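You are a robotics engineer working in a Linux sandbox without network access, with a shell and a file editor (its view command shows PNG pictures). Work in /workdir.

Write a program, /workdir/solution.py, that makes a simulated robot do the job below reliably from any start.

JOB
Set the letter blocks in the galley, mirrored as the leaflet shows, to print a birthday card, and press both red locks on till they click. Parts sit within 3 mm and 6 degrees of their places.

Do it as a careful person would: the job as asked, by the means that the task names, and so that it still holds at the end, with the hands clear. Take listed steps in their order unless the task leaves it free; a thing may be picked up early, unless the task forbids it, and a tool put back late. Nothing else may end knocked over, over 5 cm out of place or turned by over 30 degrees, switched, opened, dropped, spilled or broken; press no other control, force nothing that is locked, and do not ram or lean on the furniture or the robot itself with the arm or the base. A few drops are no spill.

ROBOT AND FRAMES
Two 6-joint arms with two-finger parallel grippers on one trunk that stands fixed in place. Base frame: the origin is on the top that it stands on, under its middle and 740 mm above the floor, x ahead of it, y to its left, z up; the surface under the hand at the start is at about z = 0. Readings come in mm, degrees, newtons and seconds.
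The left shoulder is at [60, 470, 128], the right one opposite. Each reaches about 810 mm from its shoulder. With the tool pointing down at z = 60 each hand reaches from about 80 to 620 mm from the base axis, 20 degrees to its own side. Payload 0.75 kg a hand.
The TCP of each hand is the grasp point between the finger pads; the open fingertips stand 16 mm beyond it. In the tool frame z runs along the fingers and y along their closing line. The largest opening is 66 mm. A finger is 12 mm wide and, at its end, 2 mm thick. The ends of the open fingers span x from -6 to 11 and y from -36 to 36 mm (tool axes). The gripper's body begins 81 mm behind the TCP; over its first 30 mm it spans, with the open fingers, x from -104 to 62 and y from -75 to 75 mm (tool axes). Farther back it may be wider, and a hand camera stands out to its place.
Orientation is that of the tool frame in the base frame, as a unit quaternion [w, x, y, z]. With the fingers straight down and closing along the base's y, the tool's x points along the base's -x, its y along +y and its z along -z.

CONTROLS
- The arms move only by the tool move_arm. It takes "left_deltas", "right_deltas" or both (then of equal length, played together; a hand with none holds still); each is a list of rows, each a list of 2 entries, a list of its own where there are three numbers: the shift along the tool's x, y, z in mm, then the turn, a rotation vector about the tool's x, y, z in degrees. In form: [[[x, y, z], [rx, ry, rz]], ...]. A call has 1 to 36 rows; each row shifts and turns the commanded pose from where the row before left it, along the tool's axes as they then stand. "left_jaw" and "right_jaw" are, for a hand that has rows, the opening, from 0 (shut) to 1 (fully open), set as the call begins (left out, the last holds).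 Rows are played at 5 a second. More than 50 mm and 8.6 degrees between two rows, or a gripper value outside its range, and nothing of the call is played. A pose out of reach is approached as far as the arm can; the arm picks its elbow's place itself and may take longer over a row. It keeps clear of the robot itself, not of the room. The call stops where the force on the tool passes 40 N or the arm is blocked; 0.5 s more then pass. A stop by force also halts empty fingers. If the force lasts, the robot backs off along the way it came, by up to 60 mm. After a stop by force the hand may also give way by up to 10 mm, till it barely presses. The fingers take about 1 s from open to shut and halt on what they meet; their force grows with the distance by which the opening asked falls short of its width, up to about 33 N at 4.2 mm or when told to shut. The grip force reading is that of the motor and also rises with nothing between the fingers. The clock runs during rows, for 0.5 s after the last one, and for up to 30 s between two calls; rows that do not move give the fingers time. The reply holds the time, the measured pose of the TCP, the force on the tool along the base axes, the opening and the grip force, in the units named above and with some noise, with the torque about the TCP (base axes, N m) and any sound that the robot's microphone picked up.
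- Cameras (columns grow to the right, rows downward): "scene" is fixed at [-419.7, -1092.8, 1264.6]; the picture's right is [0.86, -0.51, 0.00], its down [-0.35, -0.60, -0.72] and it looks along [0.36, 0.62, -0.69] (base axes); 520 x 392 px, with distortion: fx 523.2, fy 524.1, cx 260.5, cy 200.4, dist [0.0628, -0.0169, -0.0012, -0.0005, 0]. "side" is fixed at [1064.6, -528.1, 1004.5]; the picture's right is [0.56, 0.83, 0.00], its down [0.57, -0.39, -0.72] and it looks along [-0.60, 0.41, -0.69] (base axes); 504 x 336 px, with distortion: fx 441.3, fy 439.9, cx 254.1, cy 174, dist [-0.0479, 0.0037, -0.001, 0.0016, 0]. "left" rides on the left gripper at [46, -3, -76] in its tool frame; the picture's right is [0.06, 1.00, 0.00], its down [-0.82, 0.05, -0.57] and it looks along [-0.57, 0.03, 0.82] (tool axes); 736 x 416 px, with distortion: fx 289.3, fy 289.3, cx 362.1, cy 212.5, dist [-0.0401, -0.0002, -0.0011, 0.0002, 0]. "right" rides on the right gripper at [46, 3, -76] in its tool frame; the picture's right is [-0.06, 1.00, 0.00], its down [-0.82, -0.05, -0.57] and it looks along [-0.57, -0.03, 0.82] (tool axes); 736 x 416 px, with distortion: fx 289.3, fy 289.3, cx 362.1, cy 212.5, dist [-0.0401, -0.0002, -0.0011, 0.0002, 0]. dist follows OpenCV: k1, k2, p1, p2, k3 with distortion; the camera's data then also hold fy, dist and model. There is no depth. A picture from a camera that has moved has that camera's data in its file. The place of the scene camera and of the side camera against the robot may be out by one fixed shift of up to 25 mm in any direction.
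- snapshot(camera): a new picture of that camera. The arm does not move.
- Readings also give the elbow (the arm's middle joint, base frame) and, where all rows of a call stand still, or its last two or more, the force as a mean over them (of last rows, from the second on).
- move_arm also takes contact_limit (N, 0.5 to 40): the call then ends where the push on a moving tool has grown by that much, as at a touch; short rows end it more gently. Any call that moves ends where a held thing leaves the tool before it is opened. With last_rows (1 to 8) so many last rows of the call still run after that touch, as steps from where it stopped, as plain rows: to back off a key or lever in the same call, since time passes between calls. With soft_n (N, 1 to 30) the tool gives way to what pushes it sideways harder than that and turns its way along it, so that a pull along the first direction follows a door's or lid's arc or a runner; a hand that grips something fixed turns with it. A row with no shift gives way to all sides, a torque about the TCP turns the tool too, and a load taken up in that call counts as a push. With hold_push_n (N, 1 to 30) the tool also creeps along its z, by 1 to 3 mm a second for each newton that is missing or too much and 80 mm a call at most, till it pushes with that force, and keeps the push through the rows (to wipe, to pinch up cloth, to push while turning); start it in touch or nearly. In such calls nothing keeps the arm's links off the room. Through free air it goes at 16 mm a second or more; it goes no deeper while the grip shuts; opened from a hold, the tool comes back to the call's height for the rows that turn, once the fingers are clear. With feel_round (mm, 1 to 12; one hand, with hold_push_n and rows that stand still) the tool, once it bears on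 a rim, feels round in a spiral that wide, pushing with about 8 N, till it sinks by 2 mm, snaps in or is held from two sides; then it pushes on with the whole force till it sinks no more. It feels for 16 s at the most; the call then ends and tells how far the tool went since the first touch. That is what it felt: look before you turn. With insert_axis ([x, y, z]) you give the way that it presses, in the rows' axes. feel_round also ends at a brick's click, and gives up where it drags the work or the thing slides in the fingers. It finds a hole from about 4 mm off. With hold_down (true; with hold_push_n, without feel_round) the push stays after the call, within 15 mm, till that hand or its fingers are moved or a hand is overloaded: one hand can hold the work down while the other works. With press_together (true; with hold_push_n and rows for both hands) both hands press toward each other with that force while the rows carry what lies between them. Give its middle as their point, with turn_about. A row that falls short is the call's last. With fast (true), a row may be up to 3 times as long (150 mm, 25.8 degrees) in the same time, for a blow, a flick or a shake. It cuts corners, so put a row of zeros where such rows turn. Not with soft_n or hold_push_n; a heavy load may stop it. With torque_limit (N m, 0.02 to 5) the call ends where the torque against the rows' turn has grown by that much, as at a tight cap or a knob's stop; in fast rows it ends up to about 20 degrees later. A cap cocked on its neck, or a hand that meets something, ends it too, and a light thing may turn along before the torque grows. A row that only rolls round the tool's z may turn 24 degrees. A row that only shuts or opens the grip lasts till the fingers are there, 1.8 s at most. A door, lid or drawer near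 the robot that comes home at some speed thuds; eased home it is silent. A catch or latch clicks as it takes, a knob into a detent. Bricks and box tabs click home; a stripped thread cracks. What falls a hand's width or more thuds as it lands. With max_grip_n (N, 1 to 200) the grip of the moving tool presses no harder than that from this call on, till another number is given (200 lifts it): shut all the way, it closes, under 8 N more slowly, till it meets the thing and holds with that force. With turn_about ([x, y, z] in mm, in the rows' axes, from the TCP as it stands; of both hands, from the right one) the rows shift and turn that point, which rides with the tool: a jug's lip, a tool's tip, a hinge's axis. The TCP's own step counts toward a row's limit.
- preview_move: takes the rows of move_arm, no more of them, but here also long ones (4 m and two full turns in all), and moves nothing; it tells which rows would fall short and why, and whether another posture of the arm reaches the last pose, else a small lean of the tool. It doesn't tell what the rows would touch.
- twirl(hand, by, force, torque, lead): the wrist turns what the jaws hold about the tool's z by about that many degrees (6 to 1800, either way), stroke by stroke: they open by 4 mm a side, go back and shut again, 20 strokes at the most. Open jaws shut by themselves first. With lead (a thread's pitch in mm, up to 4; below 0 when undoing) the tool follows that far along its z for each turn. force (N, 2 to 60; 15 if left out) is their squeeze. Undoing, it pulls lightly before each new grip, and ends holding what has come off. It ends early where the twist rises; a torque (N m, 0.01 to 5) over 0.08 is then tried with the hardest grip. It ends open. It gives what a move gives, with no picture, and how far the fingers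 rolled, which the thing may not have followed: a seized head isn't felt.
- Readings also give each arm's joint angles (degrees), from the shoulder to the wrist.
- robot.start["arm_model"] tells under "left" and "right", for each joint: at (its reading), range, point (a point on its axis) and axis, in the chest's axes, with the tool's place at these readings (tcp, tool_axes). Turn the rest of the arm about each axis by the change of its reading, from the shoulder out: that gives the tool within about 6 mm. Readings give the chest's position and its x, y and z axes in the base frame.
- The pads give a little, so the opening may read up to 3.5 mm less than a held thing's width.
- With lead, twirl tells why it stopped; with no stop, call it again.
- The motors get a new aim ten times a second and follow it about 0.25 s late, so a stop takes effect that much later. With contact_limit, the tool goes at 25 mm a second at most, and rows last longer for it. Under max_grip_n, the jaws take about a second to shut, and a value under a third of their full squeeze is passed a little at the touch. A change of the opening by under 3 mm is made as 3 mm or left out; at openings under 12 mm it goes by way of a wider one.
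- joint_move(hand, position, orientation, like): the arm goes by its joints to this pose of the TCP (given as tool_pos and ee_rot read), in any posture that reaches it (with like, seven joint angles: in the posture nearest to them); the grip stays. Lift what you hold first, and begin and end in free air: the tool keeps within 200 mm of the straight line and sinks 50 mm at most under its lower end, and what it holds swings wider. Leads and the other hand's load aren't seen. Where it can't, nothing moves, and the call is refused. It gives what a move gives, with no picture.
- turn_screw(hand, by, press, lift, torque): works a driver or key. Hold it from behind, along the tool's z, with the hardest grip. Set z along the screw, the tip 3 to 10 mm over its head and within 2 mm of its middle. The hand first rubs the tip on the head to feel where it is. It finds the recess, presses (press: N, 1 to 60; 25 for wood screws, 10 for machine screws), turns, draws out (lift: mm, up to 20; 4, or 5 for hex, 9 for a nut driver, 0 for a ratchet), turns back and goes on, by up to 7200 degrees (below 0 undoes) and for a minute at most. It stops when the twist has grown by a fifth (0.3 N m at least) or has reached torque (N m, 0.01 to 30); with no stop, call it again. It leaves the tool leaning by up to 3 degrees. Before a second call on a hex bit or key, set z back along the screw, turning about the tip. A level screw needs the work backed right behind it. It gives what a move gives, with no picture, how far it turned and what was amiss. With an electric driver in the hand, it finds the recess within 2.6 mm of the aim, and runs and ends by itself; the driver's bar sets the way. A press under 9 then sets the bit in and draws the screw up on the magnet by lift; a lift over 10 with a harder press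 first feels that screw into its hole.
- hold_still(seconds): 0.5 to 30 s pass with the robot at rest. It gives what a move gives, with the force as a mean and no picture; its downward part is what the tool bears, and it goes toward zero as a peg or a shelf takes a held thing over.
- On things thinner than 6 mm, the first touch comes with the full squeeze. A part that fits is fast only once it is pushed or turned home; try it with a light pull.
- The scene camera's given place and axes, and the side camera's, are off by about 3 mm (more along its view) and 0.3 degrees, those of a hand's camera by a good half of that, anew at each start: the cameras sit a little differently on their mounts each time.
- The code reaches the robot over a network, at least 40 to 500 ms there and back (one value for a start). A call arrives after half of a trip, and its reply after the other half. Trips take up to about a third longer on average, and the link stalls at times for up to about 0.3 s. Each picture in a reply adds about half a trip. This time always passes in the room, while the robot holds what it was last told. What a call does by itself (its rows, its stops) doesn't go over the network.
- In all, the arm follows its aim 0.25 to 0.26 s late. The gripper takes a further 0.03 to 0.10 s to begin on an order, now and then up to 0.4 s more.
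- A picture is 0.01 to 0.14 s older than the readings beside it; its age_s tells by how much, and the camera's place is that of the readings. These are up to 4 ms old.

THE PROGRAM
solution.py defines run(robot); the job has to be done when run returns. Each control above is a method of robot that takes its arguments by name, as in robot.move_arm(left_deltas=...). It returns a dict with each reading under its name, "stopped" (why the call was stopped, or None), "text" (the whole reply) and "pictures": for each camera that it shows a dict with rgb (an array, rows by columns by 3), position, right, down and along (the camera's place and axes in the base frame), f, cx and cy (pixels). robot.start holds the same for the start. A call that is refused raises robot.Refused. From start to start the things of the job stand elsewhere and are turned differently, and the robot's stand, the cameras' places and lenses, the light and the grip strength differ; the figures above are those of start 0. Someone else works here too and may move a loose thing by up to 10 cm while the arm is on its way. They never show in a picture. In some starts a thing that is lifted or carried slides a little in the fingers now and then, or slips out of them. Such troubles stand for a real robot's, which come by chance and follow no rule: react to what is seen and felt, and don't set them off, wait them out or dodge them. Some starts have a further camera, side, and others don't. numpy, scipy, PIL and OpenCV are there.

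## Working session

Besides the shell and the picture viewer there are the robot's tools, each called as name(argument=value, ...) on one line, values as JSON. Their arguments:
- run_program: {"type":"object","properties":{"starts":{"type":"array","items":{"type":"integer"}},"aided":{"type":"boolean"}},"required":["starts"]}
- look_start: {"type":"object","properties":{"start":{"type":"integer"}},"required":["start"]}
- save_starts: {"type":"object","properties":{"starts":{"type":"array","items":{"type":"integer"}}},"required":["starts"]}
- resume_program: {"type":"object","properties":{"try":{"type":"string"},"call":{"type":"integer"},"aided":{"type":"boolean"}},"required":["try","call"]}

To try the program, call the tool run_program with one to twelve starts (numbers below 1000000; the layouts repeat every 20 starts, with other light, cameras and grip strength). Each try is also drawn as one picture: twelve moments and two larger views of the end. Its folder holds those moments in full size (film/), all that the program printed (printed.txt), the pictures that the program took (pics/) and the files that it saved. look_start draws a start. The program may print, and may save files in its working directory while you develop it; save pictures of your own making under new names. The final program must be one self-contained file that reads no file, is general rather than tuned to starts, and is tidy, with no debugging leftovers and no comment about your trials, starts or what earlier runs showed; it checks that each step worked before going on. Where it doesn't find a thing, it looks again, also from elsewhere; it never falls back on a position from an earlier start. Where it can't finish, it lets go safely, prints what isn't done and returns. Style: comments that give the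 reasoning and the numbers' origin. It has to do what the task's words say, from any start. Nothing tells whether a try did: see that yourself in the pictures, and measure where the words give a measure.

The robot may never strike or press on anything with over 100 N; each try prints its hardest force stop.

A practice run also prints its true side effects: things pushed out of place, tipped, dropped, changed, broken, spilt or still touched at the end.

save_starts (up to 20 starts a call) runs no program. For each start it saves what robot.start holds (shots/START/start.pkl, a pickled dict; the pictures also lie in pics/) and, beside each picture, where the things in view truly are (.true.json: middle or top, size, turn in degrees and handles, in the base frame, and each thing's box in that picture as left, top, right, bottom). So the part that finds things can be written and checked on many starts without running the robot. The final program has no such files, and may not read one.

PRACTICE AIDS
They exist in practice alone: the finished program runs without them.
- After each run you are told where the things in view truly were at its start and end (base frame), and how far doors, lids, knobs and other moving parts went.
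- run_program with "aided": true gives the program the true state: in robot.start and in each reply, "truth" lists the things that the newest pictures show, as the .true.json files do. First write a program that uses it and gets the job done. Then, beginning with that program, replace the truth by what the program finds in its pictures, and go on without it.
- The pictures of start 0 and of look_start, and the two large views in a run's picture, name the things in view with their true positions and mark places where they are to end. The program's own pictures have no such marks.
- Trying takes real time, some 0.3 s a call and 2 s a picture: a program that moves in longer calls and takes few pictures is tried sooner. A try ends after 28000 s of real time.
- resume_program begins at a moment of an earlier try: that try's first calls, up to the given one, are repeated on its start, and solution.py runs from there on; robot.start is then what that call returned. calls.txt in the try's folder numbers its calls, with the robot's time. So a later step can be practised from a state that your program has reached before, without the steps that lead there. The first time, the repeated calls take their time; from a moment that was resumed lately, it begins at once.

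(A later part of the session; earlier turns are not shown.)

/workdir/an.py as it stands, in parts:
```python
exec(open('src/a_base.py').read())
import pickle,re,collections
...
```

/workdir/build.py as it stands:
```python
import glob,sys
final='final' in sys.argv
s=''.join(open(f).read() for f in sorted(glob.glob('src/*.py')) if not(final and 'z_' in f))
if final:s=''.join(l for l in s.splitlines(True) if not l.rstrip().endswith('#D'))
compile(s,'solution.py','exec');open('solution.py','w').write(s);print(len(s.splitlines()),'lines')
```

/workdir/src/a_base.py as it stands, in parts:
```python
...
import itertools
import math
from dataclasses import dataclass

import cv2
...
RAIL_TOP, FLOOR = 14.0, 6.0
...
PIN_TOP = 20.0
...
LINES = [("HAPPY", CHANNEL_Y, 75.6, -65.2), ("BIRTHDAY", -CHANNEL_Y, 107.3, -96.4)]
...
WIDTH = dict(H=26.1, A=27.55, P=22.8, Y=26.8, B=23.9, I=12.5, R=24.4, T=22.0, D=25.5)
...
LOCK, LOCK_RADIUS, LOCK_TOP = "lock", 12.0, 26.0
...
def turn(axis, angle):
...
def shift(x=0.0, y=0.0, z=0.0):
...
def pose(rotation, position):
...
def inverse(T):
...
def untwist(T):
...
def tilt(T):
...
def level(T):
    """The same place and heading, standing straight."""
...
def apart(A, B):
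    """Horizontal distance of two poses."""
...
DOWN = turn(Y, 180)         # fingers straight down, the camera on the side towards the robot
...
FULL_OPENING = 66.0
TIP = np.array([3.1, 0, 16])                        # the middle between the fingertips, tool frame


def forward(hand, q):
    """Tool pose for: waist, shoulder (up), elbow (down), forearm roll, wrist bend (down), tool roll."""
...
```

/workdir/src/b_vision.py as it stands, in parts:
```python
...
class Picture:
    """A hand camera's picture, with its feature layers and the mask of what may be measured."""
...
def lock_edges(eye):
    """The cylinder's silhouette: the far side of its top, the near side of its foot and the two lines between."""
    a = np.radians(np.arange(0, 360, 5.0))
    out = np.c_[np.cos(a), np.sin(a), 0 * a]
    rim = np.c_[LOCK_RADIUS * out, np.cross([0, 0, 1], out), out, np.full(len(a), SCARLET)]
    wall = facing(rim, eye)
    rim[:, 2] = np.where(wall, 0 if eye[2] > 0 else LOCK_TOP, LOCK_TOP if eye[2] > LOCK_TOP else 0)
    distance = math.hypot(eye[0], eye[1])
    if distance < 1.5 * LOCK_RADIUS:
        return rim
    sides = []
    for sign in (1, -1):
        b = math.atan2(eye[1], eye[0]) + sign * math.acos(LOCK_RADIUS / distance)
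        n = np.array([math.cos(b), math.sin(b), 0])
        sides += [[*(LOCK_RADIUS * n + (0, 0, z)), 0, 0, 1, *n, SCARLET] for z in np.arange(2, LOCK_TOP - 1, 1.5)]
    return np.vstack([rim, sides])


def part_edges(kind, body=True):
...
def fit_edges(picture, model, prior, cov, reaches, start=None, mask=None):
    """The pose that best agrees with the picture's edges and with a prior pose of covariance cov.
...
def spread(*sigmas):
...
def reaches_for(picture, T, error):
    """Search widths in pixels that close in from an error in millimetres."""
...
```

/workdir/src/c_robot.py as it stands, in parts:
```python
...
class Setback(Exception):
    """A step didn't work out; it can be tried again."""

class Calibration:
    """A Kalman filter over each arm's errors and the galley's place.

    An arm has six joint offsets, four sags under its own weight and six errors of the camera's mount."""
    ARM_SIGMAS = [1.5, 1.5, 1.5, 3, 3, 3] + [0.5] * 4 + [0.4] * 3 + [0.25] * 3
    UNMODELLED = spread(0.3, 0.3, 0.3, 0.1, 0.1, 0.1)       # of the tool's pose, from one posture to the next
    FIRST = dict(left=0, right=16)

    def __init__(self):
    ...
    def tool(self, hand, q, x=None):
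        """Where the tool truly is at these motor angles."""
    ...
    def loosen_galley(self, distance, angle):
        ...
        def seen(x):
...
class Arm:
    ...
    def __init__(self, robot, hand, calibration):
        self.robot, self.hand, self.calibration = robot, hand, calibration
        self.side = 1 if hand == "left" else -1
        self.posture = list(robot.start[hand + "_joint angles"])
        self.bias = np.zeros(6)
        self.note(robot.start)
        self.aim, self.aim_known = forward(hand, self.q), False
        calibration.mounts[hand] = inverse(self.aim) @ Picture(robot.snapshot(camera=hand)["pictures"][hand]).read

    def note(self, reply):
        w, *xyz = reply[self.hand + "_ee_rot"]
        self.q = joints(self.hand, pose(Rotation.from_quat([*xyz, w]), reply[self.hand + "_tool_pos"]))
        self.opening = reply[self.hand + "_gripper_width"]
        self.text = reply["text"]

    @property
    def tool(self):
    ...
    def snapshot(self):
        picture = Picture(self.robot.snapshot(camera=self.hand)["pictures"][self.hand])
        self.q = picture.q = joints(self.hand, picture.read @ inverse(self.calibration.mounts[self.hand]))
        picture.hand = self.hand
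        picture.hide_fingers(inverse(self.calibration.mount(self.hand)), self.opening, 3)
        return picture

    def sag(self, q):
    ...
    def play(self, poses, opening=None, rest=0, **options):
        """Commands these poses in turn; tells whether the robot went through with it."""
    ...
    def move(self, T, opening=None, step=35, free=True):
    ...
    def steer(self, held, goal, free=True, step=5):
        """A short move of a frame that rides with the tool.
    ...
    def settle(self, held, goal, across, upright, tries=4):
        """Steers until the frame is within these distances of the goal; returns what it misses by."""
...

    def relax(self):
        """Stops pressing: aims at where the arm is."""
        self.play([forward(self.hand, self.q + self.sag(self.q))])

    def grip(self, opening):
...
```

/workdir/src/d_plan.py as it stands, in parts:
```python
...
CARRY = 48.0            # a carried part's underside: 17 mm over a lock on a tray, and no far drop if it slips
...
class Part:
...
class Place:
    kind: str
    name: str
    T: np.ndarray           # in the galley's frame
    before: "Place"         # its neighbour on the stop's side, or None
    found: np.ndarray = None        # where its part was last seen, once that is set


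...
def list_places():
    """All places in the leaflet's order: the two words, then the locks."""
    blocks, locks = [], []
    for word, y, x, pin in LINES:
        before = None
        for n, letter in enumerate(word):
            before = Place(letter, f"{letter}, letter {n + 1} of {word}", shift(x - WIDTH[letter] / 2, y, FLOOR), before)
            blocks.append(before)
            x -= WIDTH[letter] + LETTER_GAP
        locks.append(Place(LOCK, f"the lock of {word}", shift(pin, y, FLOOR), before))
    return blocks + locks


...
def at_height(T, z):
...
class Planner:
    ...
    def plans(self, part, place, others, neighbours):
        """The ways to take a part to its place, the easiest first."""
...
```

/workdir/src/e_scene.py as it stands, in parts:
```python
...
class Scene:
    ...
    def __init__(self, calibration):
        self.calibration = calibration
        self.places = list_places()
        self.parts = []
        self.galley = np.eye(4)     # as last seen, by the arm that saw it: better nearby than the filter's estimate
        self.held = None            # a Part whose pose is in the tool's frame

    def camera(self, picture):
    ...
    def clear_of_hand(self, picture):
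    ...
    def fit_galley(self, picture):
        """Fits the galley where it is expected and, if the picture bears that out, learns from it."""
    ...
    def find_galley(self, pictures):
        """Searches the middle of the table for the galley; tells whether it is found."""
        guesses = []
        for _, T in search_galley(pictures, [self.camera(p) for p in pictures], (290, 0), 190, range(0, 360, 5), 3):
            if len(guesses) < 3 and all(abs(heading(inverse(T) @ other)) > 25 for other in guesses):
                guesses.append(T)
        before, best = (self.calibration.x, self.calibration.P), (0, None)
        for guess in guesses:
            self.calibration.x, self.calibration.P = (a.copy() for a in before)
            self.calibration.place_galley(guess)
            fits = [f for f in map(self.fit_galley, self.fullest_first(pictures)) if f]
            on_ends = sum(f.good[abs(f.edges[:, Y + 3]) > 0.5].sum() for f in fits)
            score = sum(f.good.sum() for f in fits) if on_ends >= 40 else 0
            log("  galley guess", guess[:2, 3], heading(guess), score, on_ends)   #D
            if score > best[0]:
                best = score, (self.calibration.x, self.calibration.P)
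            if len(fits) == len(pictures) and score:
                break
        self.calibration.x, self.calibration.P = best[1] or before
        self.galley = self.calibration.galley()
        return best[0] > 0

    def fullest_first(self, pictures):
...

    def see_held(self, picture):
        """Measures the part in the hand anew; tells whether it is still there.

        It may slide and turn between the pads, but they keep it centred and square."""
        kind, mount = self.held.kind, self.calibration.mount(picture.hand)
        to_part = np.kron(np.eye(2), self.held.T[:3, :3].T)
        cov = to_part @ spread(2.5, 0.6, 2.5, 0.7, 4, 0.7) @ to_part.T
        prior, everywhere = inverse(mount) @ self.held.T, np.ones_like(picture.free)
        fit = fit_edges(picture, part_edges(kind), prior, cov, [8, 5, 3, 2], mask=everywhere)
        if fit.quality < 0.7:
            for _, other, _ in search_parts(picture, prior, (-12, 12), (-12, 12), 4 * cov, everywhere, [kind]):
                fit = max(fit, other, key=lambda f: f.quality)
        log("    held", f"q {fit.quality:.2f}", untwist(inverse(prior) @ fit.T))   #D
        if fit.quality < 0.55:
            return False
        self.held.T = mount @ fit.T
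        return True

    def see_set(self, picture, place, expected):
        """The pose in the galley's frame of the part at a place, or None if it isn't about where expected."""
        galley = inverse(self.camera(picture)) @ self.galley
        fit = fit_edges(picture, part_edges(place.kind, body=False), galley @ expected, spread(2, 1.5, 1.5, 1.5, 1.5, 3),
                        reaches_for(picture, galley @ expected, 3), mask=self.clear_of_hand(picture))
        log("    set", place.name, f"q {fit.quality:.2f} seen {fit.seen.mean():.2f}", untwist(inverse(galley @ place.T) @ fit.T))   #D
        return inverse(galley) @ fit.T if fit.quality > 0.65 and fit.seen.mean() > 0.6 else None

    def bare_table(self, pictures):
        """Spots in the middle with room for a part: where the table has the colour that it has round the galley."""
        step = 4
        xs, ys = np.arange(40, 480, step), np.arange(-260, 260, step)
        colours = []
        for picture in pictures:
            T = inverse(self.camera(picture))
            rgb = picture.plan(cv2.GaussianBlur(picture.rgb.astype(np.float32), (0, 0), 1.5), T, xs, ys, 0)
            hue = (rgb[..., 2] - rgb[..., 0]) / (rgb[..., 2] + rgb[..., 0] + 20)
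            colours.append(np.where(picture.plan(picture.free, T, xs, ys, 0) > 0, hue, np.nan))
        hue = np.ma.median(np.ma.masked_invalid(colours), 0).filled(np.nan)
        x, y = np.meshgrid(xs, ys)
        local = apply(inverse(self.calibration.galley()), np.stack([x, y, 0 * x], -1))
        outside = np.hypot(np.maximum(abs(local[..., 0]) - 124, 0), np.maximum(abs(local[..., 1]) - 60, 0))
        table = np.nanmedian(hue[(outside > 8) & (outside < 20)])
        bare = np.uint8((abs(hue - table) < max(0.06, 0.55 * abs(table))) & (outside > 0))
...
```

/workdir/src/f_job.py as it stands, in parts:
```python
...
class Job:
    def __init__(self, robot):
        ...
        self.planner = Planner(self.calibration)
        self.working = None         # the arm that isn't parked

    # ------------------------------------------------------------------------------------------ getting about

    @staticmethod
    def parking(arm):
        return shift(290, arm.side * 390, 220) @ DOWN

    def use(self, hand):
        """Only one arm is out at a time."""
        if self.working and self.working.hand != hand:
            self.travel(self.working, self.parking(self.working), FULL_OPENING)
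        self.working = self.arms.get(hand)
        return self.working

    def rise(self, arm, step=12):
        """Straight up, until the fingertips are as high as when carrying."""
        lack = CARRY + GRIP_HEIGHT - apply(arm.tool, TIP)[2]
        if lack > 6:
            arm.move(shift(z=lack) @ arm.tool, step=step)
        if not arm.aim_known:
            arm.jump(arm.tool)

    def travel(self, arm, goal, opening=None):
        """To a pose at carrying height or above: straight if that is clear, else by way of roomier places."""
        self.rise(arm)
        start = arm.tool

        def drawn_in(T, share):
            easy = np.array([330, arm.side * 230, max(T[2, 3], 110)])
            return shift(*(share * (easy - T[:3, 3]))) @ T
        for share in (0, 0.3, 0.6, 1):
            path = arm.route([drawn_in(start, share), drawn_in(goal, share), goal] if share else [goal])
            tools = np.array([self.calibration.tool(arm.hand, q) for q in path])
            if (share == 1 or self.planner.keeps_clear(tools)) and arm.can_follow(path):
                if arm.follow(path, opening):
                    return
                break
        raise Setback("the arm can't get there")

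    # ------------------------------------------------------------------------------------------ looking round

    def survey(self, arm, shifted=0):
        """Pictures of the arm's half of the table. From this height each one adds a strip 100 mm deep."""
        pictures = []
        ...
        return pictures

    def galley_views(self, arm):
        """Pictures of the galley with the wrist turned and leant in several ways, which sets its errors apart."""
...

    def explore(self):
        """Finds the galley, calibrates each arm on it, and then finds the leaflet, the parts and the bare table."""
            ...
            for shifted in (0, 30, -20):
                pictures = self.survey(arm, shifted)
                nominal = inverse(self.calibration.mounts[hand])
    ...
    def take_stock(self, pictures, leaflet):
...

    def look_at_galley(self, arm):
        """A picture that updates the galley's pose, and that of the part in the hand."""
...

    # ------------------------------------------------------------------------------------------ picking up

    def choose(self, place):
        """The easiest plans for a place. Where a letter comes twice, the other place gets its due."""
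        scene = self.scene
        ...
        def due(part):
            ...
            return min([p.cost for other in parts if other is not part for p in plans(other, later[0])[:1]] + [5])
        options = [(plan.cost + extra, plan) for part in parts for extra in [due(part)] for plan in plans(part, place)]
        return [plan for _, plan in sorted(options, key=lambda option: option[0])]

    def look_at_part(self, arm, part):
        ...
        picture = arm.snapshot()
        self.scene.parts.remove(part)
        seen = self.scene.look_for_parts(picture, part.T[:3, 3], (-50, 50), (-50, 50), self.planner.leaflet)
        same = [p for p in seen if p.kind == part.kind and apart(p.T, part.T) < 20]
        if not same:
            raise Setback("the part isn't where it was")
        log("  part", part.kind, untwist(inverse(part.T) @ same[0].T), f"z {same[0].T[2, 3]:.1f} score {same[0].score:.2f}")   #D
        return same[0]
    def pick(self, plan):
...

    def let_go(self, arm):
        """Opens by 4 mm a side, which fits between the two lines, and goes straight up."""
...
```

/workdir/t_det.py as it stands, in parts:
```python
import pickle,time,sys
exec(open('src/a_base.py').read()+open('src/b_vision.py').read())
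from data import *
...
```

```bash
cd /workdir; python3 - <<'E'
def sub(f,a,b,n=1):
    s=open(f).read();assert s.count(a)>=1,(f,a);open(f,'w').write(s.replace(a,b) if n==0 else s.replace(a,b,n))
# ---- vision
sub('src/b_vision.py','''    """The cylinder's silhouette: the far side of its top, the near side of its foot and the two lines between."""
    a = np.radians(np.arange(0, 360, 5.0))
    out = np.c_[np.cos(a), np.sin(a), 0 * a]
    rim = np.c_[LOCK_RADIUS * out,''','''    """The cylinder's silhouette: the far side of its top, the near side of its foot and the two lines between."""
    radius = LOCK_RADIUS - 0.45         # flutes, rounded edges and blur make it look this much slimmer
    a = np.radians(np.arange(0, 360, 5.0))
    out = np.c_[np.cos(a), np.sin(a), 0 * a]
    rim = np.c_[radius * out,''')
sub('src/b_vision.py','math.acos(LOCK_RADIUS / distance)','math.acos(radius / distance)')
sub('src/b_vision.py','[[*(LOCK_RADIUS * n + (0, 0, z))','[[*(radius * n + (0, 0, z))')
# ---- arm
sub('src/c_robot.py','''        self.bias = np.zeros(6)
''','''        self.bias = np.zeros(6)
        self.clicks = 0
''')
sub('src/c_robot.py','''        self.text = reply["text"]
''','''        self.push = reply[self.hand + "_wrist_force"][Z]
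        self.listen(reply)

    def listen(self, reply):
        self.clicks += bool(re.search(r"heard:.*(snap|click)", reply["text"]))
''')
sub('src/a_base.py','import math\n','import math\nimport re\n')
sub('src/c_robot.py','''        picture = Picture(self.robot.snapshot(camera=self.hand)["pictures"][self.hand])
''','''        reply = self.robot.snapshot(camera=self.hand)
        self.listen(reply)
        picture = Picture(reply["pictures"][self.hand])
''')
sub('src/c_robot.py','''    def relax(self):''','''    def lower(self, held, goal):
        """Lowers a frame to the goal, or until it bears on something; returns how far above the goal it stays.

        The force readings are mostly friction. But the arm gives about 0.6 N a millimetre, so a step that is aimed
        from where the arm is can't press harder than 5 N."""
        def height():
            return (inverse(goal) @ self.tool @ held)[2, 3]
        step = 5
        for _ in range(20):
            before = height()
            if before < 1 or step > 8:
                break
            self.steer(held, goal @ shift(z=before - step), free=False, step=3)
            step = 5 if before - height() > 1 else step + 3         # a joint may only have stuck: try once more
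        return height()

    def press(self):
        """Presses straight down, about 2.5 N harder at each step, until it clicks; tells whether it did.

        It gives up where the fingers slide, or just short of the 40 N at which the robot stops by itself."""
        clicks, start = self.clicks, self.tool[2, 3]
        for _ in range(25):
            if not self.play([shift(z=-4) @ self.aim]) or self.clicks > clicks:
                break
            log("    press", self.push, self.tool[2, 3] - start)   #D
            if self.push > 36 or start - self.tool[2, 3] > 6:
                break
        self.relax()
        return self.clicks > clicks

    def relax(self):''')
sub('src/c_robot.py','''        self.play([forward(self.hand, self.q + self.sag(self.q))])
''','''        for _ in range(2):      # it springs back a little as it is unloaded
            easy = forward(self.hand, self.q + self.sag(self.q))
            far = np.linalg.norm((easy - self.aim)[:3, 3]) > 12
            self.play([easy])
            if not far:
                break
''')
# ---- places
sub('src/d_plan.py','''    found: np.ndarray = None        # where its part was last seen, once that is set
''','''    last: bool = False      # whether the lock comes next
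    found: np.ndarray = None        # where its part was last seen, once that is set
    clicked: bool = False

    @property
    def done(self):
        return self.found is not None and (self.kind != LOCK or self.clicked)

    def suits(self, T):
        """Whether a part seen at T sits well: the job allows 3 mm and 6 degrees, and a lock needs its 1.2 mm gap."""
        miss = untwist(inverse(self.T) @ T)
        if self.kind == LOCK:
            return np.hypot(*miss[:2]) < 3 and miss[Z] < 6
        return (np.hypot(*miss[:2]) < 2.2 and miss[Z] < 3 and np.linalg.norm(miss[3:]) < 5
                and not (self.last and miss[X] < -1))
''')
sub('src/d_plan.py','''shift(x - WIDTH[letter] / 2, y, FLOOR), before)
''','''shift(x - WIDTH[letter] / 2, y, FLOOR), before,
                           n == len(word) - 1)
''')
# ---- scene
s=open('src/e_scene.py').read()
a=s.index('    def see_held(');b=s.index('    def bare_table(')
s=s[:a]+'''    def see_held(self, picture):
        """Measures the part in the hand anew; tells whether that worked.

        It may slide and turn between the pads, but they keep it centred and square. Depth and turn are hard to
        tell apart in the picture, so the part counts as unmoved unless that fits clearly worse."""
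        kind, mount = self.held.kind, self.calibration.mount(picture.hand)
        to_part = np.kron(np.eye(2), self.held.T[:3, :3].T)
        prior, everywhere = inverse(mount) @ self.held.T, np.ones_like(picture.free)

        def fitted(T, slide, turning, reaches):
            cov = to_part @ spread(slide, 0.6, slide, 0.5, turning, 0.5) @ to_part.T
            return fit_edges(picture, part_edges(kind), T, cov, reaches, mask=everywhere)
        still = fitted(prior, 0.5, 0.15 if kind == LOCK else 1, [3, 2, 2])
        moved = fitted(prior, 2.5, 4, [8, 5, 3, 2])
        if max(still.quality, moved.quality) < 0.6:
            guesses = [inverse(mount) @ shift(x, 0, z) @ shift(*PAD) @ turn(Y, angle) @ shift(*-PAD) @ self.held.T
                       for x in (-4, 0, 4) for z in (0, 6) for angle in (-24, -12, 0, 12, 24)]
            moved = max([moved] + [fitted(T, 2.5, 5, [8, 5, 3, 2]) for T in guesses], key=lambda fit: fit.quality)
        fit = moved if moved.quality > still.quality + 0.08 else still
        log("    held", f"q {still.quality:.2f} {moved.quality:.2f}", untwist(inverse(prior) @ fit.T), "MOVED" if fit is moved else "")   #D
        if fit.quality < 0.5:
            return False
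        self.held.T = mount @ fit.T
        return True

    def see_set(self, picture, place):
        """Measures the part at a place anew; tells whether it is seen about where it was."""
        galley = inverse(self.camera(picture)) @ self.galley
        prior = galley @ at_height(level(place.found), FLOOR)
        cov = spread(2, 2, 2.5, 0.5, 0.5, 1) if place.kind == LOCK else spread(2, 1.5, 1.5, 1.5, 1.5, 3)
        fit = fit_edges(picture, part_edges(place.kind, body=False), prior, cov, reaches_for(picture, prior, 3),
                        mask=self.clear_of_hand(picture))
        log("    set", place.name, f"q {fit.quality:.2f} seen {fit.seen.mean():.2f}", untwist(inverse(galley @ place.T) @ fit.T))   #D
        if fit.quality < 0.65 or fit.seen.mean() < 0.6:
            return False
        place.found = inverse(galley) @ fit.T
        return True

'''+s[b:]
open('src/e_scene.py','w').write(s)
sub('src/a_base.py','''TIP = np.array([3.1, 0, 16])                        # the middle between the fingertips, tool frame
''','''TIP = np.array([3.1, 0, 16])                        # the middle between the fingertips, tool frame
PAD = np.array([2.5, 0, 11])                        # the middle of the pads' touch on a part
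''')
# ---- job
s=open('src/f_job.py').read()
s=s.replace('''        self.working = None         # the arm that isn't parked
''','''        self.working = None         # the arm that isn't parked
        self.taken_from = None      # where the held part stood
        self.lost_at = np.eye(4)    # where a part was last missed
        self.failed = []            # plans that didn't work out
''')
a=s.index('    def survey(');b=s.index('    def galley_views(')
s=s[:a]+'''    @staticmethod
    def survey_poses(arm, shifted):
        """Views of the arm's half of the table. From this height each one adds a strip 100 mm deep."""
        return [shift(x, arm.side * (y - shifted), 220 - shifted) @ turn(Z, shifted) @ DOWN for x, y in
                ((235, 330), (320, 340), (405, 340), (405, 150), (320, 130), (235, 110), (150, 110), (160, 260))]

    def pictures_from(self, arm, poses):
        pictures = []
        for T in poses:
            self.travel(arm, T, FULL_OPENING)
            pictures.append(arm.snapshot())
        return pictures

    def view_of(self, T, height, spins):
        """An arm and its pose for looking down on a frame's origin, with the tool spun by one of these angles."""
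        views = [(self.planner.strain(hand, view) + 0.5 * (self.arms[hand] is not self.working) + abs(lean) / 20, hand, view)
                 for hand in self.arms for spin in spins for lean in (0, 12, -12, 24, -24)
                 for view in [level(T) @ turn(Z, spin) @ turn(Y, lean) @ shift(z=height) @ DOWN]]
        strain, hand, view = min(views, key=lambda v: v[0])
        if not np.isfinite(strain):
            raise Setback("there is no way to look there")
        return self.use(hand), view

'''+s[b:]
s=s.replace("pictures = self.survey(arm, shifted)","pictures = self.pictures_from(arm, self.survey_poses(arm, shifted))")
a=s.index('    def look_at_galley(');b=s.index('    # ------------------------------------------------------------------------------------------ picking up')
s=s[:a]+'''    def search(self, kind):
        """Looks for another part of a kind, beginning where one was last missed."""
        known = sum(p.kind == kind for p in self.scene.parts)
        near = self.lost_at
        for shifted in (0, 30, -20):
            for arm in sorted(self.arms.values(), key=lambda arm: -arm.side * near[1, 3]):
                for view in sorted(self.survey_poses(arm, shifted), key=lambda view: apart(view, near)):
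                    self.take_stock(self.pictures_from(self.use(arm.hand), [view]), self.planner.leaflet)
                    if sum(p.kind == kind for p in self.scene.parts) > known:
                        return True
        return False

    def find_galley_again(self):
        for shifted in (0, 30):
            for hand in self.arms:
                arm = self.use(hand)
                pictures = self.pictures_from(arm, self.survey_poses(arm, shifted)[3:7])
                if self.scene.find_galley(pictures):
                    return
        raise Setback("the galley isn't to be seen")

    def look_at_hand(self, arm):
        """A picture that updates the pose of the part in the hand, if there is one."""
        picture = arm.snapshot()
        if self.scene.held and not (self.holding(arm) and self.scene.see_held(picture)):
            raise Setback("the part has slipped")
        return picture

    def look_at_galley(self, arm):
        """A picture that also updates the galley's pose, which each touch may shift a little."""
        picture = self.look_at_hand(arm)
        for distance, angle in ((0.6, 0.25), (8, 3)):
            self.calibration.loosen_galley(distance, angle)
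            if self.scene.fit_galley(picture):
                return picture
        self.scene.galley_lost = True
        raise Setback("the galley isn't where it was")

'''+s[b:]
s=s.replace('''        options = [(plan.cost + extra, plan) for part in parts for extra in [due(part)] for plan in plans(part, place)]
        return [plan for _, plan in sorted(options, key=lambda option: option[0])]
''','''
        def distrust(plan):
            alike = [old for old in self.failed if old.hand == plan.hand and apart(old.part.T, plan.part.T) < 15]
            return sum(0.2 + np.allclose(old.facing @ old.grasp, plan.facing @ plan.grasp, atol=0.1) for old in alike)
        options = [(plan.cost + extra + distrust(plan), plan)
                   for part in parts for extra in [due(part)] for plan in plans(part, place)]
        return min(options, key=lambda option: option[0])[1] if options else None
''').replace('"""The easiest plans for a place.','"""The easiest plan for a place, or None.')
s=s.replace('''        if not same:
            raise Setback("the part isn't where it was")''','''        if not same:
            self.lost_at = part.T
            raise Setback("the part isn't where it was")''')
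s=s.replace('''        self.scene.parts.remove(part)
        # The pads''','''        self.scene.parts.remove(part)
        self.taken_from = meant
        # The pads''')
s=s.replace('''        self.rise(arm)
        if not self.scene.see_held(arm.snapshot()):
            raise Setback("the part isn't in the hand")
        log("  in hand"''','''        self.rise(arm)
        self.look_at_hand(arm)
        log("  in hand"''')
a=s.index('    def let_go(')
s=s[:a]+'''    @staticmethod
    def holding(arm):
        """Told to shut, the fingers stay apart only on a part; the thinnest is 12.5 mm."""
        return arm.opening > 6

    def let_go(self, arm):
        """Opens by 4 mm a side, which fits between the two lines, and goes straight up."""
        arm.relax()
        arm.grip(arm.opening + 9)
        self.scene.held = None
        self.rise(arm, step=8)

    def put_down(self, arm, spot):
        """Stands the held part on a free spot."""
        held = self.scene.held
        self.travel(arm, at_height(spot, CARRY) @ inverse(held.T))
        self.scene.see_held(arm.snapshot())
        arm.move(shift(z=12) @ spot @ inverse(held.T), step=12)
        arm.lower(held.T, shift(z=-8) @ spot)
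        self.lost_at = arm.tool @ held.T
        if self.holding(arm):
            self.scene.parts.append(Part(held.kind, level(self.lost_at)))
        self.let_go(arm)

    def in_galley(self, arm):
        """The held part's pose in the galley's frame."""
        return inverse(self.scene.galley) @ arm.tool @ self.scene.held.T

    def bring_over(self, arm, T):
        """Brings the held part to T in the galley's frame, with a look from carrying height and one from there."""
        scene = self.scene
        self.travel(arm, self.calibration.galley() @ at_height(T, CARRY) @ inverse(scene.held.T))
        self.look_at_galley(arm)
        arm.move(scene.galley @ T @ inverse(scene.held.T), step=10)
        self.look_at_galley(arm)

    def leave(self, arm, place):
        """Lets go of the part at its place and checks how it sits."""
        place.found = self.in_galley(arm)
        self.let_go(arm)
        picture = self.look_at_galley(arm)
        if not (self.scene.see_set(picture, place) and place.suits(place.found)):
            self.inspect([place])
        elif place.before:
            self.scene.see_set(picture, place.before)

    def set_block(self, arm, place):
        """Lowers the block into its channel 3.5 mm short of its neighbour, then pushes it up to its place."""
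        scene, held = self.scene, self.scene.held
        entry = shift(-3.5 + min(0, place.before.found[0, 3] - place.before.T[0, 3]) if place.before else -3.5) @ place.T
        self.bring_over(arm, at_height(shift(-1) @ entry, RAIL_TOP + 6))

        def miss_after(goal, step):
            arm.steer(held.T, scene.galley @ goal, free=False, step=step)
            self.look_at_galley(arm)
            return untwist(inverse(place.T) @ self.in_galley(arm))
        aside = 0.0
        for attempt in range(10):
            arm.settle(held.T, scene.galley @ at_height(entry, RAIL_TOP + 4), (1.5, 0.5), 2.5)
            miss = miss_after(shift(0, aside, -2) @ entry, 4)
            log("  peck", attempt, miss)   #D
            if miss[Z] < (RAIL_TOP - FLOOR) / 2 + 1:
                break
            # It has landed on a rail. If it seems centred all the same, the pictures are off: try to either side.
            aside = aside - 0.4 * miss[Y] if abs(miss[Y]) > 0.6 else (0.6, -0.6, 1.1, -1.1)[attempt % 4]
        else:
            raise Setback("the block doesn't go into its channel")
        for beyond in (1.5, 2.5, 3.5, 5, 7):
            if miss[X] > -0.4 and miss[Z] < 2:
                break
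            miss = miss_after(shift(beyond, miss[Y], -1.5) @ place.T, 2)
            log("  slide", beyond, miss)   #D
        self.leave(arm, place)

    def set_lock(self, arm, place):
        """Feels the lock onto its pin, whose chamfer forgives about a millimetre, and presses it while holding it."""
        scene, held = self.scene, self.scene.held
        self.bring_over(arm, at_height(shift(-2) @ place.T, PIN_TOP + 6))       # clear of the last block
        clicks = arm.clicks
        rings = [turn(Z, angle) @ shift(radius) @ turn(Z, -angle) for radius, angles in
                 ((0, (0, 0)), (1.3, (180, 0, 90, 270)), (2.2, range(180, 540, 45))) for angle in angles]
        for offset in rings:
            arm.settle(held.T, scene.galley @ at_height(offset @ place.T, PIN_TOP + 4), 0.6, 2.5, tries=6)
            arm.lower(held.T, scene.galley @ offset @ shift(z=-2) @ place.T)
            self.look_at_galley(arm)
            miss = untwist(inverse(place.T) @ self.in_galley(arm))
            log("  peck", offset[:2, 3], miss)   #D
            if miss[Z] < (PIN_TOP - FLOOR) / 2:
                break
        else:
            raise Setback("the lock doesn't go onto its pin")
        place.clicked = arm.clicks > clicks or arm.press()
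        log("  clicked", place.clicked)   #D
        self.leave(arm, place)

    def press_lock(self, place):
        """Presses a lock from above with shut fingertips: they can give more than the 25 N at which a grip slides."""
        top = shift(z=LOCK_TOP) @ place.T
        arm, view = self.view_of(self.scene.galley @ top, 60, (0, 180))
        self.travel(arm, view, 45)
        self.look_at_galley(arm)
        tip = inverse(pose(Rotation.from_matrix(self.scene.galley[:3, :3].T @ view[:3, :3]), (0, 0, 0)) @ shift(*-TIP))
        arm.move(self.scene.galley @ shift(z=8) @ top @ inverse(tip), 0, step=12)
        arm.grip(0)
        arm.settle(tip, self.scene.galley @ shift(z=6) @ top, 1.5, 3)
        clicks = arm.clicks
        arm.lower(tip, self.scene.galley @ shift(z=-4) @ top)
        place.clicked = arm.clicks > clicks or arm.press()
        log("  clicked from above", place.clicked)   #D
        self.rise(arm)
        self.inspect([place])

    # ------------------------------------------------------------------------------------------ the whole

    def inspect(self, places):
        """Looks at these set parts from above. One that doesn't sit well counts as loose again."""
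        scene, unsure = self.scene, list(places)
        for height, spins in ((120, (90, 270)), (90, (0, 180)), (150, (45, 135, 225, 315))):
            for _, y, _, _ in LINES:
                line = [p for p in unsure if p.T[1, 3] == y]
                if line:
                    arm, view = self.view_of(scene.galley @ shift(np.mean([p.T[0, 3] for p in line]), y), height, spins)
                    self.travel(arm, view, FULL_OPENING)
                    picture = self.look_at_galley(arm)
                    unsure = [p for p in unsure if not (p in line and scene.see_set(picture, p) and p.suits(p.found))]
        for place in unsure:
            log("NOT SET", place.name)   #D
            self.lost_at = scene.galley @ place.found
            scene.parts.append(Part(place.kind, self.lost_at))
            place.found, place.clicked = None, False

    def advance(self, place):
        """One step towards filling a place."""
        if self.scene.galley_lost:
            self.find_galley_again()
        if place.found is not None:
            return self.press_lock(place)
        plan = self.choose(place)
        if plan is None:
            if not self.search(place.kind):
                raise Impasse("no such part is to be seen within reach")
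            return
        log("==", place.name, plan.hand, f"cost {plan.cost:.2f} lean {180 - tilt(plan.grasp):.0f} open {plan.opening:.0f}", plan.part.T[:3, 3], "" if plan.stopover is None else plan.stopover[:2, 3])   #D
        self.failed.append(plan)
        arm = self.pick(plan)
        if plan.stopover is not None:
            self.put_down(arm, plan.stopover)
        else:
            (self.set_lock if place.kind == LOCK else self.set_block)(arm, place)
        self.failed.pop()

    def free_hand(self):
        """After a setback: puts back what is held and lifts the hand."""
        arm = self.working
        if self.scene.held and self.holding(arm):
            try:
                return self.put_down(arm, self.taken_from)
            except Setback:         # then set it down right here
                if self.holding(arm):
                    arm.lower(self.scene.held.T, at_height(level(arm.tool @ self.scene.held.T), -8))
                    self.let_go(arm)
        if self.scene.held:
            self.lost_at, self.scene.held = arm.tool, None
        if self.scene.held is None and arm:
            self.rise(arm)

    def do(self):
        self.explore()
        places = self.scene.places
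        steps = dict.fromkeys(places + [None], 0)
        checked = False
        while True:
            place = next((p for p in places if not p.done), None)
            if place is None and checked:
                return
            steps[place] += 1
            if steps[place] > 14:
                raise Impasse("it has been tried often enough")
            try:
                # The blocks are looked over before the locks shut them in, and everything again at the end.
                if not checked and (place is None or place.kind == LOCK):
                    self.inspect([p for p in places if p.found is not None])
                    checked = True
                else:
                    checked = False
                    self.advance(place)
            except Setback as setback:
                log("SETBACK", setback)   #D
                self.free_hand()

    def finish(self):
        """Leaves the hands empty and clear of the work."""
        self.free_hand()
        self.use(None)


def run(robot):
    job = Job(robot)
    for stage in (job.do, job.finish):
        try:
            stage()
        except (Impasse, Setback, robot.Refused) as trouble:
            print("Stopped:", trouble)
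    missing = [place.name for place in job.scene.places if not place.done]
    print("Not done: " + "; ".join(missing) if missing else "Both words are set and both locks have clicked.")
'''
open('src/f_job.py','w').write(s)
sub('src/c_robot.py','''class Calibration:''','''class Impasse(Exception):
    """The job can't be finished."""


class Calibration:''')
sub('src/e_scene.py','''        self.held = None  ''','''        self.galley_lost = False
        self.held = None  ''')
sub('src/e_scene.py','''        return best[0] > 0
''','''        self.galley_lost = best[0] == 0
        return not self.galley_lost
''')
E
cat > src/z_debug.py <<'E'


import pickle as _pickle, traceback as _tb
np.set_printoptions(linewidth=200, suppress=True, precision=2)
_CALLS, _LOG, _TRUTH = [], [], {}
def log(*a): _LOG.append(" ".join(str(x) for x in (f"[{len(_CALLS)}]", *a)))
def save(name, im): cv2.imwrite(f"dbg_{name}.png", im)
class _Spy:
    def __init__(s, robot): s._r = robot; s.start = robot.start; s.Refused = robot.Refused
    def __getattr__(s, name):
        def call(**kw):
            try: r = getattr(s._r, name)(**kw)
            except s.Refused as e:
                _CALLS.append((name, kw, str(e))); log('REFUSED', name, e); raise
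            c = dict(r); c['pictures'] = {k: {a: b for a, b in v.items() if a != 'rgb'} for k, v in (r.get('pictures') or {}).items()}
            _CALLS.append((name, kw, c))
            extra = [l for l in r['text'].split('\n') if not l.startswith(('left', 'right', 'chest', 'time', 'every', 'taken'))]
            if extra: log('TEXT', *extra)
            return r
        return call
_run = run
def run(robot):
    spy = _Spy(robot)
    try:
        _run(spy)
        if 'truth' in robot.start: spy.snapshot(camera='scene')
    except Exception: print(_tb.format_exc()[-700:])
    finally:
        print(sum('SETBACK' in l for l in _LOG), 'setbacks')
        open('log.txt', 'w').write('\n'.join(_LOG))
        _pickle.dump(({k: v for k, v in robot.start.items() if k != 'pictures'}, _CALLS), open('log.pkl', 'wb'))
E
python3 build.py; python3 -m pyflakes solution.py 2>&1 | head
```

```text
1698 lines
python3.13: No module named pyflakes
```

run_program(starts=[0,2,7,9], aided=true)

```text
start 0: the program ran to its end; ended at 840 s after 814 calls; force stops 0; side effects: none; picture: runs/013_start0/film.png
truly, at the start (base frame, mm): type galley middle [269.0, -50.0, 10.0], turned 154.0 degrees; letter h block middle [257.0, 177.0, 17.0], turned 24.0 degrees; letter a block middle [329.0, 327.0, 17.0], turned 25.0 degrees; letter p block middle [386.0, -256.0, 17.0], turned 109.0 degrees; letter p block middle [290.0, -224.0, 17.0], turned -146.0 degrees; letter y block middle [298.0, 247.0, 17.0], turned 8.0 degrees; letter b block middle [298.0, -309.0, 17.0], turned 178.0 degrees; letter i block middle [397.0, -350.0, 17.0], turned 94.0 degrees; letter r block middle [457.0, 365.0, 12.0], turned 100.0 degrees; letter t block middle [254.0, 355.0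, 17.0], turned -114.0 degrees; letter h block middle [289.0, -404.0, 17.0], turned 108.0 degrees; letter d block middle [346.0, -386.0, 17.0], turned 107.0 degrees; letter a block middle [328.0, 160.0, 17.0], turned 150.0 degrees; letter y block middle [394.0, 265.0, 17.0], turned -132.0 degrees; line lock middle [455.0, 114.0, 13.0], turned 52.0 degrees; line lock middle [243.0, -343.0, 18.0], turned 150.0 degrees
truly, at the end (base frame, mm): type galley middle [261.0, -36.0, 10.0], turned 155.0 degrees; letter h block middle [193.0, -36.0, 18.0], turned 155.0 degrees; letter a block middle [217.0, -48.0, 18.0], turned 155.0 degrees; letter p block middle [240.0, -58.0, 18.0], turned 155.0 degrees; letter p block middle [261.0, -69.0, 18.0], turned 155.0 degrees; letter y block middle [283.0, -79.0, 18.0], turned 155.0 degrees; letter b block middle [188.0, 31.0, 18.0], turned 155.0 degrees; letter i block middle [204.0, 23.0, 18.0], turned 155.0 degrees; letter r block middle [221.0, 16.0, 18.0], turned 155.0 degrees; letter t block middle [253.0, 354.0, 17.0], turned -114.0 degrees; letter h block middle [289.0, -404.0, 17.0], turned 108.0 degrees; letter d block middle [346.0, -386.0, 17.0], turned 107.0 degrees; letter a block middle [327.0, 160.0, 17.0], turned 151.0 degrees; letter y block middle [393.0, 265.0, 17.0], turned -132.0 degrees; line lock middle [455.0, 114.0, 13.0], turned 52.0 degrees; line lock middle [243.0, -343.0, 18.0], turned 150.0 degrees
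Stopped: no such part is to be seen within reach
Not done: T, letter 4 of BIRTHDAY; H, letter 5 of BIRTHDAY; D, letter 6 of BIRTHDAY; A, letter 7 of BIRTHDAY; Y, letter 8 of BIRTHDAY; the lock of HAPPY; the lock of BIRTHDAY
1 setbacks

start 2: the program ran to its end; ended at 997 s after 743 calls; force stops 0; side effects: none; picture: runs/013_start2/film.png
truly, at the start (base frame, mm): type galley middle [203.0, 14.0, 10.0], turned -17.0 degrees; letter h block middle [171.0, 171.0, 17.0], turned -59.0 degrees; letter a block middle [275.0, 369.0, 17.0], turned -146.0 degrees; letter p block middle [328.0, -200.0, 17.0], turned 37.0 degrees; letter p block middle [231.0, -193.0, 17.0], turned 44.0 degrees; letter y block middle [271.0, 216.0, 17.0], turned 151.0 degrees; letter b block middle [333.0, -323.0, 17.0], turned -39.0 degrees; letter i block middle [347.0, -372.0, 17.0], turned -105.0 degrees; letter r block middle [326.0, 187.0, 17.0], turned 177.0 degrees; letter t block middle [221.0, 331.0, 17.0], turned -11.0 degrees; letter h block middle [408.0, -283.0, 12.0], turned 156.0 degrees; letter d block middle [191.0, -367.0, 17.0], turned -73.0 degrees; letter a block middle [345.0, 435.0, 12.0], turned 11.0 degrees; letter y block middle [298.0, 274.0, 17.0], turned 1.0 degrees; line lock middle [195.0, 274.0, 18.0], turned 175.0 degrees; line lock middle [189.0, -292.0, 18.0], turned -122.0 degrees
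truly, at the end (base frame, mm): type galley middle [203.0, 14.0, 10.0], turned -17.0 degrees; letter h block middle [272.0, 23.0, 18.0], turned 163.0 degrees; letter a block middle [246.0, 31.0, 18.0], turned -17.0 degrees; letter p block middle [222.0, 39.0, 18.0], turned -17.0 degrees; letter p block middle [200.0, 46.0, 18.0], turned -17.0 degrees; letter y block middle [176.0, 52.0, 18.0], turned -17.0 degrees; letter b block middle [286.0, -41.0, 18.0], turned -17.0 degrees; letter i block middle [269.0, -36.0, 18.0], turned 163.0 degrees; letter r block middle [251.0, -31.0, 18.0], turned -17.0 degrees; letter t block middle [229.0, -24.0, 18.0], turned -16.0 degrees; letter h block middle [408.0, -283.0, 12.0], turned 156.0 degrees; letter d block middle [192.0, -366.0, 17.0], turned -72.0 degrees; letter a block middle [345.0, 435.0, 12.0], turned 11.0 degrees; letter y block middle [298.0, 274.0, 17.0], turned 1.0 degrees; line lock middle [195.0, 274.0, 18.0], turned 175.0 degrees; line lock middle [190.0, -291.0, 18.0], turned -122.0 degrees
Stopped: no such part is to be seen within reach
Not done: H, letter 5 of BIRTHDAY; D, letter 6 of BIRTHDAY; A, letter 7 of BIRTHDAY; Y, letter 8 of BIRTHDAY; the lock of HAPPY; the lock of BIRTHDAY
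7 setbacks

start 7: the program ran to its end; ended at 1142 s after 790 calls; force stops 0; side effects: none; picture: runs/013_start7/film.png
truly, at the start (base frame, mm): type galley middle [298.0, -17.0, 10.0], turned -34.0 degrees; letter h block middle [457.0, 195.0, 12.0], turned 48.0 degrees; letter a block middle [252.0, 252.0, 17.0], turned 123.0 degrees; letter p block middle [408.0, -351.0, 17.0], turned 89.0 degrees; letter p block middle [324.0, -216.0, 17.0], turned 84.0 degrees; letter y block middle [274.0, 172.0, 17.0], turned 9.0 degrees; letter b block middle [385.0, -198.0, 17.0], turned 23.0 degrees; letter i block middle [348.0, -257.0, 17.0], turned 95.0 degrees; letter r block middle [323.0, 294.0, 17.0], turned -179.0 degrees; letter t block middle [246.0, 320.0, 17.0], turned 157.0 degrees; letter h block middle [288.0, -396.0, 17.0], turned -166.0 degrees; letter d block middle [350.0, -362.0, 17.0], turned -31.0 degrees; letter a block middle [401.0, 202.0, 17.0], turned 157.0 degrees; letter y block middle [340.0, 186.0, 17.0], turned 66.0 degrees; line lock middle [324.0, 361.0, 18.0], turned 10.0 degrees; line lock middle [293.0, -289.0, 18.0], turned 178.0 degrees
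truly, at the end (base frame, mm): type galley middle [299.0, -17.0, 10.0], turned -34.0 degrees; letter h block middle [292.0, -48.0, 18.0], turned -34.0 degrees; letter a block middle [249.0, -19.0, 18.0], turned -34.0 degrees; letter p block middle [324.0, 1.0, 18.0], turned -34.0 degrees; letter p block middle [305.0, 14.0, 18.0], turned -35.0 degrees; letter y block middle [225.0, -2.0, 18.0], turned -34.0 degrees; letter b block middle [361.0, -95.0, 18.0], turned -34.0 degrees; letter i block middle [346.0, -85.0, 18.0], turned 146.0 degrees; letter r block middle [331.0, -74.0, 18.0], turned -34.0 degrees; letter t block middle [311.0, -61.0, 18.0], turned -34.0 degrees; letter h block middle [366.0, -29.0, 18.0], turned -34.0 degrees; letter d block middle [271.0, -33.0, 18.0], turned -34.0 degrees; letter a block middle [345.0, -13.0, 18.0], turned -34.0 degrees; letter y block middle [284.0, 28.0, 18.0], turned -35.0 degrees; line lock middle [262.0, 43.0, 19.0], turned -23.0 degrees; line lock middle [203.0, 13.0, 19.0], turned 145.0 degrees
Both words are set and both locks have clicked.
2 setbacks

start 9: the program ran to its end; ended at 709 s after 592 calls; force stops 0; side effects: none; picture: runs/013_start9/film.png
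truly, at the start (base frame, mm): type galley middle [278.0, 15.0, 10.0], turned -4.0 degrees; letter h block middle [194.0, 298.0, 17.0], turned 37.0 degrees; letter a block middle [279.0, 177.0, 17.0], turned 61.0 degrees; letter p block middle [240.0, -315.0, 17.0], turned 175.0 degrees; letter p block middle [253.0, -202.0, 17.0], turned -103.0 degrees; letter y block middle [275.0, 250.0, 17.0], turned -94.0 degrees; letter b block middle [397.0, -457.0, 12.0], turned -173.0 degrees; letter i block middle [342.0, -412.0, 17.0], turned -128.0 degrees; letter r block middle [292.0, 309.0, 17.0], turned 3.0 degrees; letter t block middle [364.0, 263.0, 17.0], turned -160.0 degrees; letter h block middle [242.0, -262.0, 17.0], turned 51.0 degrees; letter d block middle [342.0, -365.0, 17.0], turned 2.0 degrees; letter a block middle [409.0, 206.0, 12.0], turned -5.0 degrees; letter y block middle [187.0, 146.0, 17.0], turned 19.0 degrees; line lock middle [272.0, 355.0, 18.0], turned -14.0 degrees; line lock middle [232.0, -458.0, 13.0], turned -135.0 degrees
truly, at the end (base frame, mm): type galley middle [281.0, 17.0, 10.0], turned -3.0 degrees; letter h block middle [345.0, 43.0, 18.0], turned -3.0 degrees; letter a block middle [318.0, 44.0, 18.0], turned -3.0 degrees; letter p block middle [270.0, 47.0, 18.0], turned -3.0 degrees; letter p block middle [293.0, 46.0, 18.0], turned -3.0 degrees; letter y block middle [245.0, 48.0, 18.0], turned -3.0 degrees; letter b block middle [375.0, -15.0, 18.0], turned -3.0 degrees; letter i block middle [357.0, -15.0, 18.0], turned 177.0 degrees; letter r block middle [338.0, -15.0, 18.0], turned -3.0 degrees; letter t block middle [368.0, 259.0, 19.0], turned -161.0 degrees; letter h block middle [242.0, -262.0, 17.0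], turned 51.0 degrees; letter d block middle [342.0, -365.0, 17.0], turned 2.0 degrees; letter a block middle [413.0, 204.0, 12.0], turned -6.0 degrees; letter y block middle [189.0, 145.0, 17.0], turned 19.0 degrees; line lock middle [274.0, 354.0, 18.0], turned -14.0 degrees; line lock middle [232.0, -458.0, 13.0], turned -135.0 degrees
Stopped: it has been tried often enough
Not done: T, letter 4 of BIRTHDAY; H, letter 5 of BIRTHDAY; D, letter 6 of BIRTHDAY; A, letter 7 of BIRTHDAY; Y, letter 8 of BIRTHDAY; the lock of HAPPY; the lock of BIRTHDAY
12 setbacks
```

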